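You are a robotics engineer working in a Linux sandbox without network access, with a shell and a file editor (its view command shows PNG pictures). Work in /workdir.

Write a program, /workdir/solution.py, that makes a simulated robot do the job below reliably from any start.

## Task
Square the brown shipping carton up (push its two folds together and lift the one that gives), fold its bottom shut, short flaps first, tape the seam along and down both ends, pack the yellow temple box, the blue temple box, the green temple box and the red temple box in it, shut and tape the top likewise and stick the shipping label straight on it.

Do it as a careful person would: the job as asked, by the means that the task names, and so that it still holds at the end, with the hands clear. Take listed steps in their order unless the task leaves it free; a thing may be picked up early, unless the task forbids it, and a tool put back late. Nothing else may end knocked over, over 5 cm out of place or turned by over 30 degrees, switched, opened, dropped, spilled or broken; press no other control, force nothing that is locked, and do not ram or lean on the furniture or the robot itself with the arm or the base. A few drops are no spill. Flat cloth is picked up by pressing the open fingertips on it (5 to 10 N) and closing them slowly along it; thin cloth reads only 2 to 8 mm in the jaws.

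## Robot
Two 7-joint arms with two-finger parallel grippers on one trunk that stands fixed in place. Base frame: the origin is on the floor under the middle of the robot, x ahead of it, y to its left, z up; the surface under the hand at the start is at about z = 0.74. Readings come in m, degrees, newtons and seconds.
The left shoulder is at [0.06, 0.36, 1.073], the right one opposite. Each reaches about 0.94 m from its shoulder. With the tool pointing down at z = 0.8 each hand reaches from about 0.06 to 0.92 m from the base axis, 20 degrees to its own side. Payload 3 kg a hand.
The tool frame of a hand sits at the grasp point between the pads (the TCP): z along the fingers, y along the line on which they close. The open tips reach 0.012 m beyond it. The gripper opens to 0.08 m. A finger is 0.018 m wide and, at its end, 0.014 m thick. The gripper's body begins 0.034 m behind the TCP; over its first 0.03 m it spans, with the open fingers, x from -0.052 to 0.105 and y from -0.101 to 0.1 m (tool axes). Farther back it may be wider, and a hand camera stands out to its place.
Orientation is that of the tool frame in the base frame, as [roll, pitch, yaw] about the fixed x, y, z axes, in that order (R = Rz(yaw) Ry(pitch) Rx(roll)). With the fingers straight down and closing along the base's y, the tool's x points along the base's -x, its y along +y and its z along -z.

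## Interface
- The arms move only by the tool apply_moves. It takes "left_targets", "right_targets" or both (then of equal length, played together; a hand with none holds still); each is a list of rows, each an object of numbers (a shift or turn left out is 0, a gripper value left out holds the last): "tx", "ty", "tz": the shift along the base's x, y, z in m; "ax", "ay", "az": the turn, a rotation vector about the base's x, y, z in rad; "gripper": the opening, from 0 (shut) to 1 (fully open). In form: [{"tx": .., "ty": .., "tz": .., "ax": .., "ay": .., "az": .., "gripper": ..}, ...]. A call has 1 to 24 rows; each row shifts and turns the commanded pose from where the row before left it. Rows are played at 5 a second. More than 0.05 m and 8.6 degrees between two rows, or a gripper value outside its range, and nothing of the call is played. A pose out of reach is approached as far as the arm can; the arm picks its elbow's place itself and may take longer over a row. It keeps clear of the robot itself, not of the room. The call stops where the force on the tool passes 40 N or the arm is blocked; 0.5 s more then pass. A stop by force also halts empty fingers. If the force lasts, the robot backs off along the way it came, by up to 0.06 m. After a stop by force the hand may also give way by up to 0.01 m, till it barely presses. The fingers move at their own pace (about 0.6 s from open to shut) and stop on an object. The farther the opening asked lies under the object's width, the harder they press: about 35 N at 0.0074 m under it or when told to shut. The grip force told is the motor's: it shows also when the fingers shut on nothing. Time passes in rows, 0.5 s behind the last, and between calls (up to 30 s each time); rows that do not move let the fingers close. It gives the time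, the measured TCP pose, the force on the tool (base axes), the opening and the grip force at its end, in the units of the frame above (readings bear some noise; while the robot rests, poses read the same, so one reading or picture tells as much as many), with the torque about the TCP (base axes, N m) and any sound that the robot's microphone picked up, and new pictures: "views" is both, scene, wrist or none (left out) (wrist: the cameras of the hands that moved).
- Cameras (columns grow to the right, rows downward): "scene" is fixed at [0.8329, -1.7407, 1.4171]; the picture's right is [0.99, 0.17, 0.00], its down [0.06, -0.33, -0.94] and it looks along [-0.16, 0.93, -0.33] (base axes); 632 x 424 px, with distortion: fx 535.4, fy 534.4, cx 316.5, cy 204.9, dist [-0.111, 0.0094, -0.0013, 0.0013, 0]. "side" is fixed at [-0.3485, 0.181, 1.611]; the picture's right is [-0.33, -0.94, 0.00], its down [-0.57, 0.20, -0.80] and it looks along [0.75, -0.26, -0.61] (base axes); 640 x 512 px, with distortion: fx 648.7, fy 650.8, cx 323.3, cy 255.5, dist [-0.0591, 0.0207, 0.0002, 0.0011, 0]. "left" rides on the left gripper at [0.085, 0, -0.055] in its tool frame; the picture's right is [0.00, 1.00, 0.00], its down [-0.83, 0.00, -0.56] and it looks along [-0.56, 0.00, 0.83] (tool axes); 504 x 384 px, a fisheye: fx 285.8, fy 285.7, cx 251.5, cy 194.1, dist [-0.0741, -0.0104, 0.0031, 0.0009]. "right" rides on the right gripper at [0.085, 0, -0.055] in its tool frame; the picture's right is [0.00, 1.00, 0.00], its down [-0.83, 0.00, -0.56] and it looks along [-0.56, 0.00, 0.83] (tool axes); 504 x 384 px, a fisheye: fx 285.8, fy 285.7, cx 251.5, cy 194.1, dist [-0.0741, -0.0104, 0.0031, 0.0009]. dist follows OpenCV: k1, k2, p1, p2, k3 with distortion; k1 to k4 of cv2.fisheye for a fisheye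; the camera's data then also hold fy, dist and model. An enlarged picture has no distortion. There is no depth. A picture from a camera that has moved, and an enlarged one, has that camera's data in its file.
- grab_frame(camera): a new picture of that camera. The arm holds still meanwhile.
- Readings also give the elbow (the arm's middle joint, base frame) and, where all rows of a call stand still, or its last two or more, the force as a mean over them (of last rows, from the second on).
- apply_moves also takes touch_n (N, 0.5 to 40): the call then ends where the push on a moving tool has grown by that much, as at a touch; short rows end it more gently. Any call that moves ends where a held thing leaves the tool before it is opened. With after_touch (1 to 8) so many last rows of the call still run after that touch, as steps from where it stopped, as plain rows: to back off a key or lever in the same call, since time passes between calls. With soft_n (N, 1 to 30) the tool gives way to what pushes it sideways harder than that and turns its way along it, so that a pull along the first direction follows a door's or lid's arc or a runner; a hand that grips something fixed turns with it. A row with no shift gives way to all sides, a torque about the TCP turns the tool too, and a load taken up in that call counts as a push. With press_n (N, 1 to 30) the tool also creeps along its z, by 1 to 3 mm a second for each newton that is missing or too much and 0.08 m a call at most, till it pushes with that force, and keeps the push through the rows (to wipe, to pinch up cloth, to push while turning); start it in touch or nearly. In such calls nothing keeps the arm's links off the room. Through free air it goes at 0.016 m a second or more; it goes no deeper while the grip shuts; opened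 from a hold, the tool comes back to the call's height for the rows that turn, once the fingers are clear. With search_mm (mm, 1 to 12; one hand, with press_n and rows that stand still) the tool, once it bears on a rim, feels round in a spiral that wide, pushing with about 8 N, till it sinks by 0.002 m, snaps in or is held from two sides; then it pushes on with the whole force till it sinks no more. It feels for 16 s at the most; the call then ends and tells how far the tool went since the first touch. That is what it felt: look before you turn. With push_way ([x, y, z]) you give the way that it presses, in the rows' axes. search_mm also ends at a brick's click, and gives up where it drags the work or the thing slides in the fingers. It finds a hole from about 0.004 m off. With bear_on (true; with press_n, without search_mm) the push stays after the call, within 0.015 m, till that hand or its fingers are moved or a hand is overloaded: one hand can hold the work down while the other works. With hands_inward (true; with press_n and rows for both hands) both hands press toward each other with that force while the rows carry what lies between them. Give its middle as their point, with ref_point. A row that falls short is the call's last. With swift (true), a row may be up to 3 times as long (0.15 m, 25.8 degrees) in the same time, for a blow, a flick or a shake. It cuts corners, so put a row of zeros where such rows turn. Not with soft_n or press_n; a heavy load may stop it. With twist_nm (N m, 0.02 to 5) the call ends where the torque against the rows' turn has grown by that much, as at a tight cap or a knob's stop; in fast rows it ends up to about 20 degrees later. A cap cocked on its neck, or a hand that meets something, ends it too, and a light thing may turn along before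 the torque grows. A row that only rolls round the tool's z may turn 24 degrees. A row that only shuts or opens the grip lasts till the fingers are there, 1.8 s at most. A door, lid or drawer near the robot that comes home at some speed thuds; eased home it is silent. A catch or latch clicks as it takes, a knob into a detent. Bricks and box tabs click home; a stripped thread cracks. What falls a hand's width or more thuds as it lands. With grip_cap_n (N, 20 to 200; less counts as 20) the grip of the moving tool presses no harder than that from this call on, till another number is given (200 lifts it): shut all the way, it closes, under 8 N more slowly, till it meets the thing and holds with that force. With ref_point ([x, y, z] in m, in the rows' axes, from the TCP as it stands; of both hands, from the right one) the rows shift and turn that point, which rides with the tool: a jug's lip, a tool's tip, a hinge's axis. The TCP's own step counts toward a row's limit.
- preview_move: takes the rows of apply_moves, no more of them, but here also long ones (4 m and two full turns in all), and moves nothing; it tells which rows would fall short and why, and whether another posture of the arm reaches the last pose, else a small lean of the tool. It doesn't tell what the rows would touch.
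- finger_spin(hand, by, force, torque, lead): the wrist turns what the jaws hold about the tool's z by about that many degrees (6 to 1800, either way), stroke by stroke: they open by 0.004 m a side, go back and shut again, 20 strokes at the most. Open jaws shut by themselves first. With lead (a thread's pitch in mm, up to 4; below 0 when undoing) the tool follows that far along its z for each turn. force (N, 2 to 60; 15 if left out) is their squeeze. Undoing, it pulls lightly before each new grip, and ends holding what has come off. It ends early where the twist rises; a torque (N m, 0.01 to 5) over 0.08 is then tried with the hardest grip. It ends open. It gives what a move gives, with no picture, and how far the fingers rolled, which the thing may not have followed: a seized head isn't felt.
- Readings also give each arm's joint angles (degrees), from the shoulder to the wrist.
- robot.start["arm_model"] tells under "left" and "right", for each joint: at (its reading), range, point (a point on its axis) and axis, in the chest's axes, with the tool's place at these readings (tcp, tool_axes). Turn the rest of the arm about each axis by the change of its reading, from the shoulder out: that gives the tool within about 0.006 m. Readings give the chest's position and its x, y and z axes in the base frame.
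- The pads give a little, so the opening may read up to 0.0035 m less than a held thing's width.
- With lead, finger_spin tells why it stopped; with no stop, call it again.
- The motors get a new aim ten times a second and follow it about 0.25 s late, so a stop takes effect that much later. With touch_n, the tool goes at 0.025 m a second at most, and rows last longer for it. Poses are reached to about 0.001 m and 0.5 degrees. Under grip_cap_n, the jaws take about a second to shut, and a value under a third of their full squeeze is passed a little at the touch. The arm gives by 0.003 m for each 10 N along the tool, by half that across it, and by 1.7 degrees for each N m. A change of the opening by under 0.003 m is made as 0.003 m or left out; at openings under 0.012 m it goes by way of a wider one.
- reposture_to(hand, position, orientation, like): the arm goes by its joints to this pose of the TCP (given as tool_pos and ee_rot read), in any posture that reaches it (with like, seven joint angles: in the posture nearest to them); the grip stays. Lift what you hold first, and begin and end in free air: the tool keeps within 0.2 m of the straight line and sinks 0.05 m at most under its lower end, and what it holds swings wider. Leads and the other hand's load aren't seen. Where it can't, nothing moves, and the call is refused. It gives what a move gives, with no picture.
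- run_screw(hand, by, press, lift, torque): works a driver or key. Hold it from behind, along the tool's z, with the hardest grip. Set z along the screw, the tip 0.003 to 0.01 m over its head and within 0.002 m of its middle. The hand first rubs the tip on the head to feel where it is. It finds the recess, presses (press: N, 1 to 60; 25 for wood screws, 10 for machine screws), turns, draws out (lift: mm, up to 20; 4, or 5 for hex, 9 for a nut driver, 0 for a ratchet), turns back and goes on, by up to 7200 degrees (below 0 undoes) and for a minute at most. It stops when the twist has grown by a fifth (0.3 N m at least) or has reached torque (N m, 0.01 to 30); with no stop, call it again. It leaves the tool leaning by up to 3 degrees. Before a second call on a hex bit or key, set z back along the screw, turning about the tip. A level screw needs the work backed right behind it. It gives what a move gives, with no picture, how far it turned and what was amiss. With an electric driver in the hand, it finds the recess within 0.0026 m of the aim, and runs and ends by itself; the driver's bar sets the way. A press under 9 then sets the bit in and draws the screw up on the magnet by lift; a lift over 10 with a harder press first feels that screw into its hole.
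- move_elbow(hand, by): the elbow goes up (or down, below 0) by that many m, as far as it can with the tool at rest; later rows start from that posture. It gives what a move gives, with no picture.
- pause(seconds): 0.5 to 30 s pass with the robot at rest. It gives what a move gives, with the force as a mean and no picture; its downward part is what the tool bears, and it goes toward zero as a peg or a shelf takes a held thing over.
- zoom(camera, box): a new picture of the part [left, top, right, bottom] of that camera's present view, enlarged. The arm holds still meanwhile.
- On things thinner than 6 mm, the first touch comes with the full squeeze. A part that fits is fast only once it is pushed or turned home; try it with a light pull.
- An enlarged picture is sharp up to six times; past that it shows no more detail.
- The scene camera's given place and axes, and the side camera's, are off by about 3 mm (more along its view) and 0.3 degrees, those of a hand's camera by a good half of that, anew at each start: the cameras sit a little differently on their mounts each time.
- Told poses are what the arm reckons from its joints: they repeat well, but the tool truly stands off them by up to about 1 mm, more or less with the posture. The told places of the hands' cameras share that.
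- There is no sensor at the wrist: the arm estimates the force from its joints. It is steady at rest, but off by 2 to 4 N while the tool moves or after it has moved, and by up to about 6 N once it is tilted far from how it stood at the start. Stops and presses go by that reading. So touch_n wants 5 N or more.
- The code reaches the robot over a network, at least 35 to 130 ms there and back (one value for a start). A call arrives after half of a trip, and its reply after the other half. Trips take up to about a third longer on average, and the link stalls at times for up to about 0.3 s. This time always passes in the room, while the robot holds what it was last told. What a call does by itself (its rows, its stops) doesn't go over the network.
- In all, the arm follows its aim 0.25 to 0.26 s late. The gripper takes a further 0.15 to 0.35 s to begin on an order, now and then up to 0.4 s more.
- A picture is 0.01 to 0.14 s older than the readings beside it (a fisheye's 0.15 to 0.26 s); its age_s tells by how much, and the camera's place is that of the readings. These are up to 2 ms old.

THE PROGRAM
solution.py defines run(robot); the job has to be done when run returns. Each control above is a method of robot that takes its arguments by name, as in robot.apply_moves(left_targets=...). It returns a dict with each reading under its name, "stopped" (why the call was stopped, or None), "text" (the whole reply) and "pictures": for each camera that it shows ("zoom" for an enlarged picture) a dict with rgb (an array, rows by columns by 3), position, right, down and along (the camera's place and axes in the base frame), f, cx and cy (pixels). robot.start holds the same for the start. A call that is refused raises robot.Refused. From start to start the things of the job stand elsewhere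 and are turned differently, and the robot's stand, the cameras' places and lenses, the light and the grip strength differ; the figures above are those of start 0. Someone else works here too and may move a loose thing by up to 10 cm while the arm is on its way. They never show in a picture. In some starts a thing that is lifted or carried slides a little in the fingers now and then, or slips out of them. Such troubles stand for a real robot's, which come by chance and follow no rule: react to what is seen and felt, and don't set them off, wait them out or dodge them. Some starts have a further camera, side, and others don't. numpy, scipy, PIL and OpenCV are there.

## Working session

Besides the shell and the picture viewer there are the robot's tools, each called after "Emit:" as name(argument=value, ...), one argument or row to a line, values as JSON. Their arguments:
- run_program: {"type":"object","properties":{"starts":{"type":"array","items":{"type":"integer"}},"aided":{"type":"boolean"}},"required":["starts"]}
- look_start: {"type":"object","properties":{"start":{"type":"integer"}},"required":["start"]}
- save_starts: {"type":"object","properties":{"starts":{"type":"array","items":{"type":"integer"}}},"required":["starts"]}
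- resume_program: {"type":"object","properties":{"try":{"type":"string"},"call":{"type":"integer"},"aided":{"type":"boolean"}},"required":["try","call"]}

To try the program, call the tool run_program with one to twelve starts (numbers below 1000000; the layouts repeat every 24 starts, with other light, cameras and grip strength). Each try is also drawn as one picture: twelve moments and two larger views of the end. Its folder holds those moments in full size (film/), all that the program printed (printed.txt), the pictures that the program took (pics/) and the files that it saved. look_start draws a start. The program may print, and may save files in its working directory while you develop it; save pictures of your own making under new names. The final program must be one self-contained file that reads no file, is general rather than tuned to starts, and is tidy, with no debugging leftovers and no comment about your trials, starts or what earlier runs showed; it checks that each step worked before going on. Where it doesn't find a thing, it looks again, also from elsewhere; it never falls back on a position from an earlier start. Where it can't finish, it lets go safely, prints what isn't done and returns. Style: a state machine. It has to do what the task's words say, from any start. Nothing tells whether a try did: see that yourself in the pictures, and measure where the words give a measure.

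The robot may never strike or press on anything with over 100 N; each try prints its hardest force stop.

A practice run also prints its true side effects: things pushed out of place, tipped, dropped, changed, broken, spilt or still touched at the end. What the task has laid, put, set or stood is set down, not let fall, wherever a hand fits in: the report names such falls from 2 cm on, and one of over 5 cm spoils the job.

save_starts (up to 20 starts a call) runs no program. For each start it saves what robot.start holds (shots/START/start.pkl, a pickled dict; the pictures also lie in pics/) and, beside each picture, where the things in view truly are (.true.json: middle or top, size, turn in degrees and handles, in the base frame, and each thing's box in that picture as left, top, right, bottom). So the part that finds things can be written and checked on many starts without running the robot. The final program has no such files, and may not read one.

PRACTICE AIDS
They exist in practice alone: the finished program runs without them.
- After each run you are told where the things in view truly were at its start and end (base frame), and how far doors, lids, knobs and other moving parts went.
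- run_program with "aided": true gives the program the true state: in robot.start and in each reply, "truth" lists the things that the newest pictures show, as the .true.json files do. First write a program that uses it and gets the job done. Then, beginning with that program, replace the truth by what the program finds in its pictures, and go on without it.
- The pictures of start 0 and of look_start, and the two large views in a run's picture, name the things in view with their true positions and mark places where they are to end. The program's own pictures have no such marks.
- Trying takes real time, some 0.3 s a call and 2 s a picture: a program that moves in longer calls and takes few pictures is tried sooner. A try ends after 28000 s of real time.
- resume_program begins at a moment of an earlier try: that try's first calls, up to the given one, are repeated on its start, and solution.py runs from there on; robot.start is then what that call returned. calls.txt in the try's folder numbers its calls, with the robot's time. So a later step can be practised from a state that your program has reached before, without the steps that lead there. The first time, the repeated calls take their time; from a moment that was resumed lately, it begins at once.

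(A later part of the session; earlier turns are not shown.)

```bash
cd /workdir; ls; ls dev; ls runs
```

```text
dev
pics
runs
shots
solution.py
start0
__pycache__
k1.py
k2.py
k3.py
kin.py
last.sh
lib0.py
m.png
mos.py
tab.py
tab2.py
tab3.py
tab4.py
top.py
003_start3
004_start3
005_start3
006_start3
007_start2
008_start3
009_start3
010_start3
011_start3
012_start3
013_start3
014_start3
015_start3
016_start3
017_start3
018_start3
019_start3
020_start3
021_start3
022_start3
023_start3
024_start3
025_start3
026_start3
027_start3
028_start3
029_start3
030_start3
```

```bash
cd /workdir; cat dev/lib0.py; cat dev/kin.py
```

```text
import os, sys, time, json, pickle
import numpy as np, cv2
from scipy.spatial.transform import Rotation as Rot
np.set_printoptions(precision=4, suppress=True, linewidth=200)
A=lambda *x: np.array(x if len(x)>1 else x[0],float)
def unit(v): v=np.asarray(v,float); return v/np.linalg.norm(v)
def rot(axis,deg): return Rot.from_rotvec(unit(axis)*np.radians(deg)).as_matrix()
Z=A(0,0,1)
def tool(z,y=None,x=None):
    z=unit(z)
    if y is not None:
        y=unit(A(y)-z*np.dot(y,z)); x=np.cross(y,z)
    else:
        x=unit(A(x)-z*np.dot(x,z)); y=np.cross(z,x)
    return np.column_stack([x,y,z])
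def down(yaw): return rot(Z,yaw)@np.diag([-1.,1,-1])
CAM_P=A(0.085,0,-0.055); CAM_A=A(-0.5625,0,0.8268)
def look_pose(target,dist,R):
    "TCP position so that the hand camera at orientation R looks at target from dist"
    return A(target)-dist*(R@CAM_A)-R@CAM_P
class Bot:
    def __init__(s,robot):
        s.r=robot; s.last=dict(robot.start); s.truth={}
        s.note(robot.start)
        s.cmd={h:s.pose(h) for h in('left','right')}
    def note(s,r):
        for k,v in r.items():
            if k!='pictures': s.last[k]=v
        for t in r.get('truth',[]) or []: s.truth[t['name'].replace('brown shipping ','')]=t
        return r
    def pose(s,h):
        return A(s.last[h+'_tool_pos']), Rot.from_euler('xyz',s.last[h+'_ee_rot'],degrees=True).as_matrix()
    def force(s,h): return A(s.last[h+'_ft_force'])
    def joints(s,h): return A(s.last[h+'_joint angles'])
    def sync(s):
        s.cmd={h:s.pose(h) for h in('left','right')}
    def show(s,tag=''):
        o=f'{tag} t={s.last["t"]}'
        for h in('left','right'):
            o+=f' | {h[0]} {s.pose(h)[0]} F{s.force(h).round(1)} w{s.last[h+"_width"]:.4f}'
        if s.last.get('stopped'): o+=' STOP '+str(s.last['stopped'])
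        print(o,flush=True)
    def go(s,left=None,right=None,step=0.04,ang=8.0,grip=None,n=None,hold=0,**kw):
        "left/right: (p,R) or list of such; waypoints of both hands are played together"
        tr={}
        for h,w in(('left',left),('right',right)):
            if w is None: continue
            if isinstance(w,tuple): w=[w]
            tr[h]=w
        m=max(len(w) for w in tr.values())
        rows={h:[] for h in tr}
        cur={h:s.cmd[h] for h in tr}
        for i in range(m):
            nx={}
            k=n or 1
            for h in tr:
                w=tr[h][min(i,len(tr[h])-1)]
                p=cur[h][0] if w[0] is None else A(w[0]); R=cur[h][1] if len(w)<2 or w[1] is None else w[1]
                nx[h]=(p,R)
                rv=Rot.from_matrix(R@cur[h][1].T).as_rotvec()
                k=max(k,int(np.ceil(np.linalg.norm(p-cur[h][0])/step-1e-9)),int(np.ceil(np.degrees(np.linalg.norm(rv))/ang-1e-9)))
            for h in tr:
                w=tr[h][min(i,len(tr[h])-1)]
                d=(nx[h][0]-cur[h][0])/k; rv=Rot.from_matrix(nx[h][1]@cur[h][1].T).as_rotvec()/k
                for j in range(k):
                    row=dict(tx=d[0],ty=d[1],tz=d[2],ax=rv[0],ay=rv[1],az=rv[2])
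                    if len(w)>2 and w[2] is not None: row['gripper']=w[2]
                    rows[h].append({a:float(b) for a,b in row.items()})
                cur[h]=nx[h]
        for h in tr: rows[h]+= [dict(tx=0.0)]*hold
        N=len(next(iter(rows.values())))
        views=kw.pop('views',None)
        for i in range(0,N,24):
            a={h+'_targets':rows[h][i:i+24] for h in rows}
            if views and i+24>=N: a['views']=views
            r=s.note(s.r.apply_moves(**a,**kw))
            extra=[l for l in r['text'].split('\n') if any(w in l for w in('short','reach','clear','could not'))]
            if extra: print('   TEXT',[l.replace('out of reach, approached as far as the arm can','')[:200] for l in extra])
            if r['stopped']:
                for h in tr: s.cmd[h]=s.pose(h)
                return r
        for h in tr: s.cmd[h]=cur[h]
        return r
    def grip(s,h,v,**kw):
        return s.note(s.r.apply_moves(**{h+'_targets':[dict(gripper=float(v))]},**kw))
    def repo(s,h,p,R,like=None):
        kw={} if like is None else dict(like=[float(x) for x in like])
        r=s.note(s.r.reposture_to(hand=h,position=[float(x) for x in p],orientation=[float(x) for x in Rot.from_matrix(R).as_euler('xyz',degrees=True)],**kw))
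        s.cmd[h]=s.pose(h); return r
    def pic(s,c):
        r=s.note(s.r.grab_frame(camera=c)); return r['pictures'][c]
    def zoom(s,c,box):
        r=s.note(s.r.zoom(camera=c,box=[int(b) for b in box])); return r['pictures']['zoom']

def project(cam,P):
    P=np.atleast_2d(A(P))-cam['position']
    c=np.column_stack([P@cam['right'],P@cam['down'],P@cam['along']])
    fy=cam.get('fy',cam['f']); m=cam.get('model')
    if m=='fisheye':
        r=np.hypot(c[:,0],c[:,1])+1e-12; th=np.arctan2(r,c[:,2]); k=cam['dist']
        d=th*(1+k[0]*th**2+k[1]*th**4+k[2]*th**6+k[3]*th**8)
        x,y=c[:,0]/r*d,c[:,1]/r*d
    else:
        x,y=c[:,0]/c[:,2],c[:,1]/c[:,2]
        if m=='radial':
            k=cam['dist']; r2=x*x+y*y; g=1+k[0]*r2+k[1]*r2**2+k[4]*r2**3
            x,y=x*g+2*k[2]*x*y+k[3]*(r2+2*x*x), y*g+k[2]*(r2+2*y*y)+2*k[3]*x*y
    return np.column_stack([cam['cx']+cam['f']*x,cam['cy']+fy*y])
def rays(cam,uv):
    uv=np.atleast_2d(A(uv)); fy=cam.get('fy',cam['f']); m=cam.get('model')
    x,y=(uv[:,0]-cam['cx'])/cam['f'],(uv[:,1]-cam['cy'])/fy
    if m=='fisheye':
        d=np.hypot(x,y)+1e-12; th=d.copy(); k=cam['dist']
        for _ in range(12): th=d/(1+k[0]*th**2+k[1]*th**4+k[2]*th**6+k[3]*th**8)
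        c=np.column_stack([x/d*np.sin(th),y/d*np.sin(th),np.cos(th)])
    else:
        if m=='radial':
            k=cam['dist']; x0,y0=x.copy(),y.copy()
            for _ in range(12):
                r2=x*x+y*y; g=1+k[0]*r2+k[1]*r2**2+k[4]*r2**3
                x,y=(x0-2*k[2]*x*y-k[3]*(r2+2*x*x))/g,(y0-k[2]*(r2+2*y*y)-2*k[3]*x*y)/g
        c=np.column_stack([x,y,np.ones_like(x)]); c/=np.linalg.norm(c,axis=1)[:,None]
    return c@np.array([cam['right'],cam['down'],cam['along']])
def onplane(cam,uv,z):
    d=rays(cam,uv); t=(z-cam['position'][2])/d[:,2]
    return cam['position']+d*t[:,None]
def loadcam(png):
    c=json.load(open(png[:-4]+'.json'))
    for k in('position','right','down','along','dist'):
        if k in c: c[k]=A(c[k])
    c['rgb']=cv2.imread(png)[:,:,::-1].copy(); return c
def ortho(cam,o,ex,ey,w,h,res):
    "picture of the plane through o; columns along ex, rows along ey"
    X,Y=np.meshgrid((np.arange(w)-w/2+.5)*res,(np.arange(h)-h/2+.5)*res)
    P=A(o)+X[...,None]*A(ex)+Y[...,None]*A(ey)
    uv=project(cam,P.reshape(-1,3)).reshape(h,w,2).astype(np.float32)
    return cv2.remap(cam['rgb'],uv[...,0],uv[...,1],cv2.INTER_CUBIC)
def zoom_at(b,c,cam,P,half):
    u,v=project(cam,P)[0]; H,W=cam['rgb'].shape[:2]
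    hv=half*H/W
    u=np.clip(u,half,W-half); v=np.clip(v,hv,H-hv)
    return b.zoom(c,[u-half,v-hv,u+half,v+hv])

class Arm:
    def __init__(s,m,chest=(0,0,1.073)):
        s.at=A(m['at']); s.lo,s.hi=A(m['range']).T; s.pt=A(m['point'])+A(chest); s.ax=A(m['axis'])
        s.ax/=np.linalg.norm(s.ax,axis=1)[:,None]
        s.tcp=A(m['tcp'])+A(chest); s.R=A(m['tool_axes']).T
        s.K=[np.array([[0,-a[2],a[1]],[a[2],0,-a[0]],[-a[1],a[0],0]]) for a in s.ax]
        s.K2=[k@k for k in s.K]
    def fk(s,q):
        R=np.eye(3); t=np.zeros(3); P=[];X=[]
        d=np.radians(A(q)-s.at)
        for i in range(7):
            P.append(R@s.pt[i]+t); X.append(R@s.ax[i])
            Q=np.eye(3)+np.sin(d[i])*s.K[i]+(1-np.cos(d[i]))*s.K2[i]
            t=t+R@(s.pt[i]-Q@s.pt[i]); R=R@Q
        return R@s.tcp+t,R@s.R,A(P),A(X)
    def ik(s,p,R,q0,margin=4,it=80,pull=None):
        q=A(q0).copy()
        for k in range(it):
            a,B,P,X=s.fk(q)
            e=np.r_[p-a,0.3*Rot.from_matrix(R@B.T).as_rotvec()]
            if np.linalg.norm(e)<2e-4 and (pull is None or k>15): break
            J=np.vstack([np.cross(X,a-P).T,0.3*X.T])
            act=np.ones(7)
            for _ in range(3):
                Ja=J*act; Ji=Ja.T@np.linalg.inv(Ja@Ja.T+4e-4*np.eye(6))
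                dq=Ji@e
                if pull is not None and k<15: dq+=act*((np.eye(7)-Ji@Ja)@np.radians(pull-q))*0.3
                dq=np.degrees(dq); dq*=min(1,20/(np.abs(dq).max()+1e-9))
                bad=((q+dq<s.lo+margin)&(dq<0)&(q<=s.lo+margin+1e-6))|((q+dq>s.hi-margin)&(dq>0)&(q>=s.hi-margin-1e-6))
                if not (bad&(act>0)).any(): break
                act[bad]=0
            q=np.clip(q+dq,s.lo+margin,s.hi-margin)
        return q,np.linalg.norm(e)
def arms():
    m=pickle.load(open('/workdir/shots/0/start.pkl','rb'))['arm_model']
    return {h:Arm(m[h]) for h in m}
def grid(im,res,stepmm,x0=0,y0=0):
    im=np.ascontiguousarray(im); h,w=im.shape[:2]; k=0.001/res
    for x in range(-1000,1000,stepmm):
        px=int(w/2+(x-x0)*k)
        if 0<=px<w: cv2.line(im,(px,0),(px,h),(0,200,255) if x else (0,255,0),1); cv2.putText(im,str(x),(px+2,12),0,0.4,(255,0,0))
        py=int(h/2+(x-y0)*k)
        if 0<=py<h: cv2.line(im,(0,py),(w,py),(0,200,255) if x else (0,255,0),1); cv2.putText(im,str(x),(2,py-2),0,0.4,(255,0,0))
    return im

class Fr:
    def __init__(s,o,yaw): s.o=A(o); s.yaw=yaw; s.R=rot(Z,yaw); s.u,s.v=s.R[:,0],s.R[:,1]
    def __call__(s,u,v,z): return s.o+s.R@A(u,v,z)
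    def loc(s,p): return s.R.T@(A(p)-s.o)
    def tool(s,z,y=None,x=None): return s.R@tool(z,y,x)
def tip(p,R,off=(0,0,0.012)): return (A(p)-R@A(off),R)
def rep(b,F,tag=''):
    T={t['name'].replace('brown shipping ',''):t for t in b.last.get('truth',[])}
    o=f'{tag} t={b.last["t"]} '
    if 'carton' in T: o+=f"C{F.loc(T['carton']['centre']).round(3)} yaw{T['carton']['yaw']-F.yaw:.0f} tilt{T['carton']['tilt']} "
    for n in sorted(T):
        if 'now' in T[n]: o+=''.join(w[:2] if w in('back','bottom') else w[0] for w in n.split()[1:]).replace('f','',0)+f"={T[n]['now']:.0f} "
    for h in('left','right'): o+=f"| {h[0]}{F.loc(b.pose(h)[0]).round(3)} F{(F.R.T@b.force(h)).round(0)} w{b.last[h+'_width']*1000:.0f}"
    if b.last.get('stopped'): o+=' STOP '+str(b.last['stopped'])
    print(o,flush=True)

def gunframe(b):
    t=b.truth['red tape gun']; return t
def pitched(yaw,th):
    "tool down, camera on the near side, fingers leaning th degrees toward yaw"
    return rot(Z,yaw)@rot((0,1,0),-th)@down(0)
def heading(yaw): return rot(Z,yaw)[:,0]
def gun(b,tag=''):
    t=[t for t in b.last['truth'] if 'gun' in t['name']]
    print(tag,b.last['t'],(t[0]['handles'][0],t[0]['centre'],t[0]['yaw'],t[0]['tilt']) if t else None, 'F',b.force('right'),'M',b.last['right_moment'],'w',b.last['right_width'],b.last['right_gripper_force'],'err',(b.pose('right')[0]-b.cmd['right'][0]).round(3),b.joints('right').round(0),b.last['stopped'],flush=True)
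    return t[0] if t else None
ROL=A(0.235,-0.0325,0.001)
def gunR(F,g):
    a=np.sin(np.radians(g))*F.u-np.cos(np.radians(g))*Z; n=-F.v
    return np.column_stack([a,np.cross(n,a),n])
def gripR(th,side=1):
    t=np.radians(th); return tool(A(np.sin(t),0,-np.cos(t)),x=(-side,0,0))
def gunpose(F,u,v,z,g,at=A(0.034,0,0.004),th=45):
    Rg=gunR(F,g); return (F(u,v,z)+Rg@(at-ROL),Rg@gripR(th))
def rep(b,F,tag='',hands=('left','right')):
    T={t['name'].replace('brown shipping ',''):t for t in b.last.get('truth',[])}
    f=lambda x,k=1000: '['+' '.join(f'{a*k:.0f}' for a in x)+']'
    o=f'{tag} t={b.last["t"]} '
    if 'carton' in T: o+=f"C{f(F.loc(T['carton']['centre']))} y{T['carton']['yaw']-F.yaw:.0f} t{T['carton']['tilt']} "
    for n in sorted(T):
        if 'now' in T[n] and abs(T[n]['now'])>1.5 and 'back wall' not in n:
            w=n.split()[1:]; o+={'back':'K'}.get(w[0],w[0][0].upper())+w[1][0]+f"{T[n]['now']:.0f} "
    for h in hands:
        e=np.linalg.norm(b.pose(h)[0]-b.cmd[h][0])
        o+=f"|{h[0]}{f(F.loc(b.pose(h)[0]))} F{f(F.R.T@b.force(h),1)} w{b.last[h+'_width']*1000:.0f}"+(f' ERR{e*1000:.0f}' if e>0.004 else '')
    if b.last.get('stopped'): o+=' STOP '+str(b.last['stopped'])[:75]
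    print(o,flush=True)
def findgun(b,P,c='right',tag='gun'):
    cam=b.pic(c); zoom_at(b,c,cam,P,60); return gun(b,tag)
def inhand(b,t):
    "gun frame in the tool frame, from truth"
    p,R=b.pose('right'); h=A(t['handles'][0]); c=R[:,1]*np.sign(np.dot(R[:,1],R@gripR(45).T@A(0,1,0)))
    a=unit(A(t['centre'])-h-0.018*c); a=unit(a-c*np.dot(a,c)); G=np.column_stack([a,c,np.cross(a,c)])
    at=G.T@(p-h); z=G.T@R[:,2]
    return at,np.degrees(np.arctan2(z[0],-z[2]))
def quiet(): pass

_rep=rep
def rep(b,F,tag='',hands=('left','right')):
    _rep(b,F,f"{tag}"+(f" <{b.heard}>" if b.heard else ''),hands); b.heard=''
_note=Bot.note
def _n(s,r):
    s.heard=getattr(s,'heard','')+(r.get('heard') or ''); return _note(s,r)
Bot.note=_n
from lib0 import *
LO=A(-164,-99,-164,6,-164,-33,-209); HI=A(164,99,164,174,164,179,119)
SH={'right':A(0.06,-0.36,1.073),'left':A(0.06,0.36,1.073)}
MIR=np.diag([1.,-1,1])
def Rzs(a):
    c,s=np.cos(a),np.sin(a); o,l=np.zeros_like(a),np.ones_like(a)
    return np.stack([c,-s,o,s,c,o,o,o,l],-1).reshape(a.shape+(3,3))
def Rys(a):
    c,s=np.cos(a),np.sin(a); o,l=np.zeros_like(a),np.ones_like(a)
    return np.stack([c,o,s,o,l,o,-s,o,c],-1).reshape(a.shape+(3,3))
def chain(h,q):
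    "points: shoulder, upper, elbow, fore, wrist, o7, tcp; R"
    q=np.radians(np.atleast_2d(A(q))); R=Rzs(q[:,0])@Rys(q[:,1]); P=[np.zeros((len(q),3))]
    P.append(R@A(0,0,.316)); R=R@Rzs(q[:,2]); P.append(P[-1]+R@A(.0825,0,0)); R=R@Rys(q[:,3])
    P.append(P[-1]+R@A(-.0825,0,0.08)); P.append(P[-1]+R@A(0,0,.304)); R=R@Rzs(q[:,4])@Rys(q[:,5])
    P.append(P[-1]+R@A(-.088,0,0)); R=R@Rzs(q[:,6]); P.append(P[-1]+R@A(0,0,.207))
    P=np.stack(P,1)
    if h=='left': P=P@MIR; R=MIR@R@MIR
    return P+SH[h],R
def iks(h,p,R,n=330,flip=False):
    "all postures (degrees) within the joint ranges"
    d=A(p)-SH[h]
    if h=='left': d=MIR@d; R=MIR@R@MIR
    q7=np.radians(np.linspace(LO[6],HI[6],n)); R6=R@Rzs(-q7)
    W=d-0.207*R[:,2]+0.088*R6[:,:,0]
    a,b=np.hypot(.0825,.316),np.hypot(.0825,.384)
    c=((W**2).sum(1)-a*a-b*b)/(2*a*b); ok=np.abs(c)<1
    q4=np.arccos(np.clip(c,-1,1))+np.arctan2(.0825,.316)+np.arctan2(.0825,.384)
    w4=Rys(-q4)@A(.0825,0,.316)+A(-.0825,0,.384)
    e=np.einsum('nji,nj->ni',R6,W); r=np.hypot(e[:,0],e[:,2]); ok&=np.abs(w4[:,2])<r
    out=[]
    for s in(1,-1):
        q6=-np.arctan2(e[:,0],e[:,2])+s*np.arccos(np.clip(w4[:,2]/r,-1,1))
        q5=np.arctan2(-e[:,1]*np.sign(w4[:,0]),(e[:,0]*np.cos(q6)+e[:,2]*np.sin(q6))*np.sign(w4[:,0]))
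        R3=R6@Rys(-q6)@Rzs(-q5)@Rys(-q4)
        q2=np.arccos(np.clip(R3[:,2,2],-1,1)); q1=np.arctan2(R3[:,1,2],R3[:,0,2]); q3=np.arctan2(R3[:,2,1],-R3[:,2,0])
        for f in(0,1):
            Q=np.column_stack([q1+f*np.pi,q2*(1-2*f),q3+f*np.pi,q4,q5,q6,q7])
            Q[:,:6]=(Q[:,:6]+np.pi)%(2*np.pi)-np.pi
            Q=np.degrees(Q[ok]); out.append(Q[((Q>LO)&(Q<HI)).all(1)])
    return np.vstack(out)
def margin(Q):
    m=np.minimum(Q-LO,HI-Q); m[...,3]=np.minimum(m[...,3],Q[...,3]-27); return m.min(-1)
def dense(W,step=0.03,ang=6):
    out=[W[0]]
    for (p,R),(q,S) in zip(W[:-1],W[1:]):
        rv=Rot.from_matrix(S@R.T).as_rotvec(); k=int(max(1,np.ceil(np.linalg.norm(q-p)/step),np.ceil(np.degrees(np.linalg.norm(rv))/ang)))
        out+=[(p+(q-p)*i/k,Rot.from_rotvec(rv*i/k).as_matrix()@R) for i in range(1,k+1)]
    return out
def best_path(h,W,jump=18,q0=None,score=None):
    "max-min joint margin along a path"
    D=dense(W); back=[]; QS=[]
    for k,(p,R) in enumerate(D):
        Q=iks(h,p,R); Q=Q[np.abs(Q[:,0])<110]
        if k==0 and q0 is not None and len(Q): Q=Q[[np.abs(Q-q0).sum(1).argmin()]]
        if not len(Q): return -1,f'unreachable {k}/{len(D)}'
        m=margin(Q) if score is None else score(Q,k/len(D))
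        if k==0: v=m; c=np.zeros(len(Q))
        else:
            d=np.abs(Q[:,None]-QS[-1][None]).max(2)
            t=np.where(d<jump,np.minimum(v[None],m[:,None]),-99); cc=c[None]+d**2*1e-4
            i=(t-cc).argmax(1); r=np.arange(len(Q)); v=t[r,i]; c=cc[r,i]; back.append(i)
            if v.max()<-90: return -1,f'broken {k}/{len(D)}'
        QS.append(Q)
    i=(v-c).argmax(); m=v[i]; P=[QS[-1][i]]
    for k in range(len(D)-2,-1,-1): i=back[k][i]; P.append(QS[k][i])
    return m,A(P[::-1])
def track(h,W,q0):
    "nearest-posture tracking, like a local controller"
    q=A(q0); P=[]
    for p,R in dense(W,0.015,3):
        Q=iks(h,p,R,n=660)
        if not len(Q): return -1,A(P)
        d=((Q-q)**2).sum(1); i=d.argmin()
        if P and d[i]>35**2: return -2,A(P)
        q=Q[i]; P.append(q)
    return margin(A(P)).min(),A(P)
def fq(q): return '['+' '.join(f'{x:.0f}' for x in q)+']'
```

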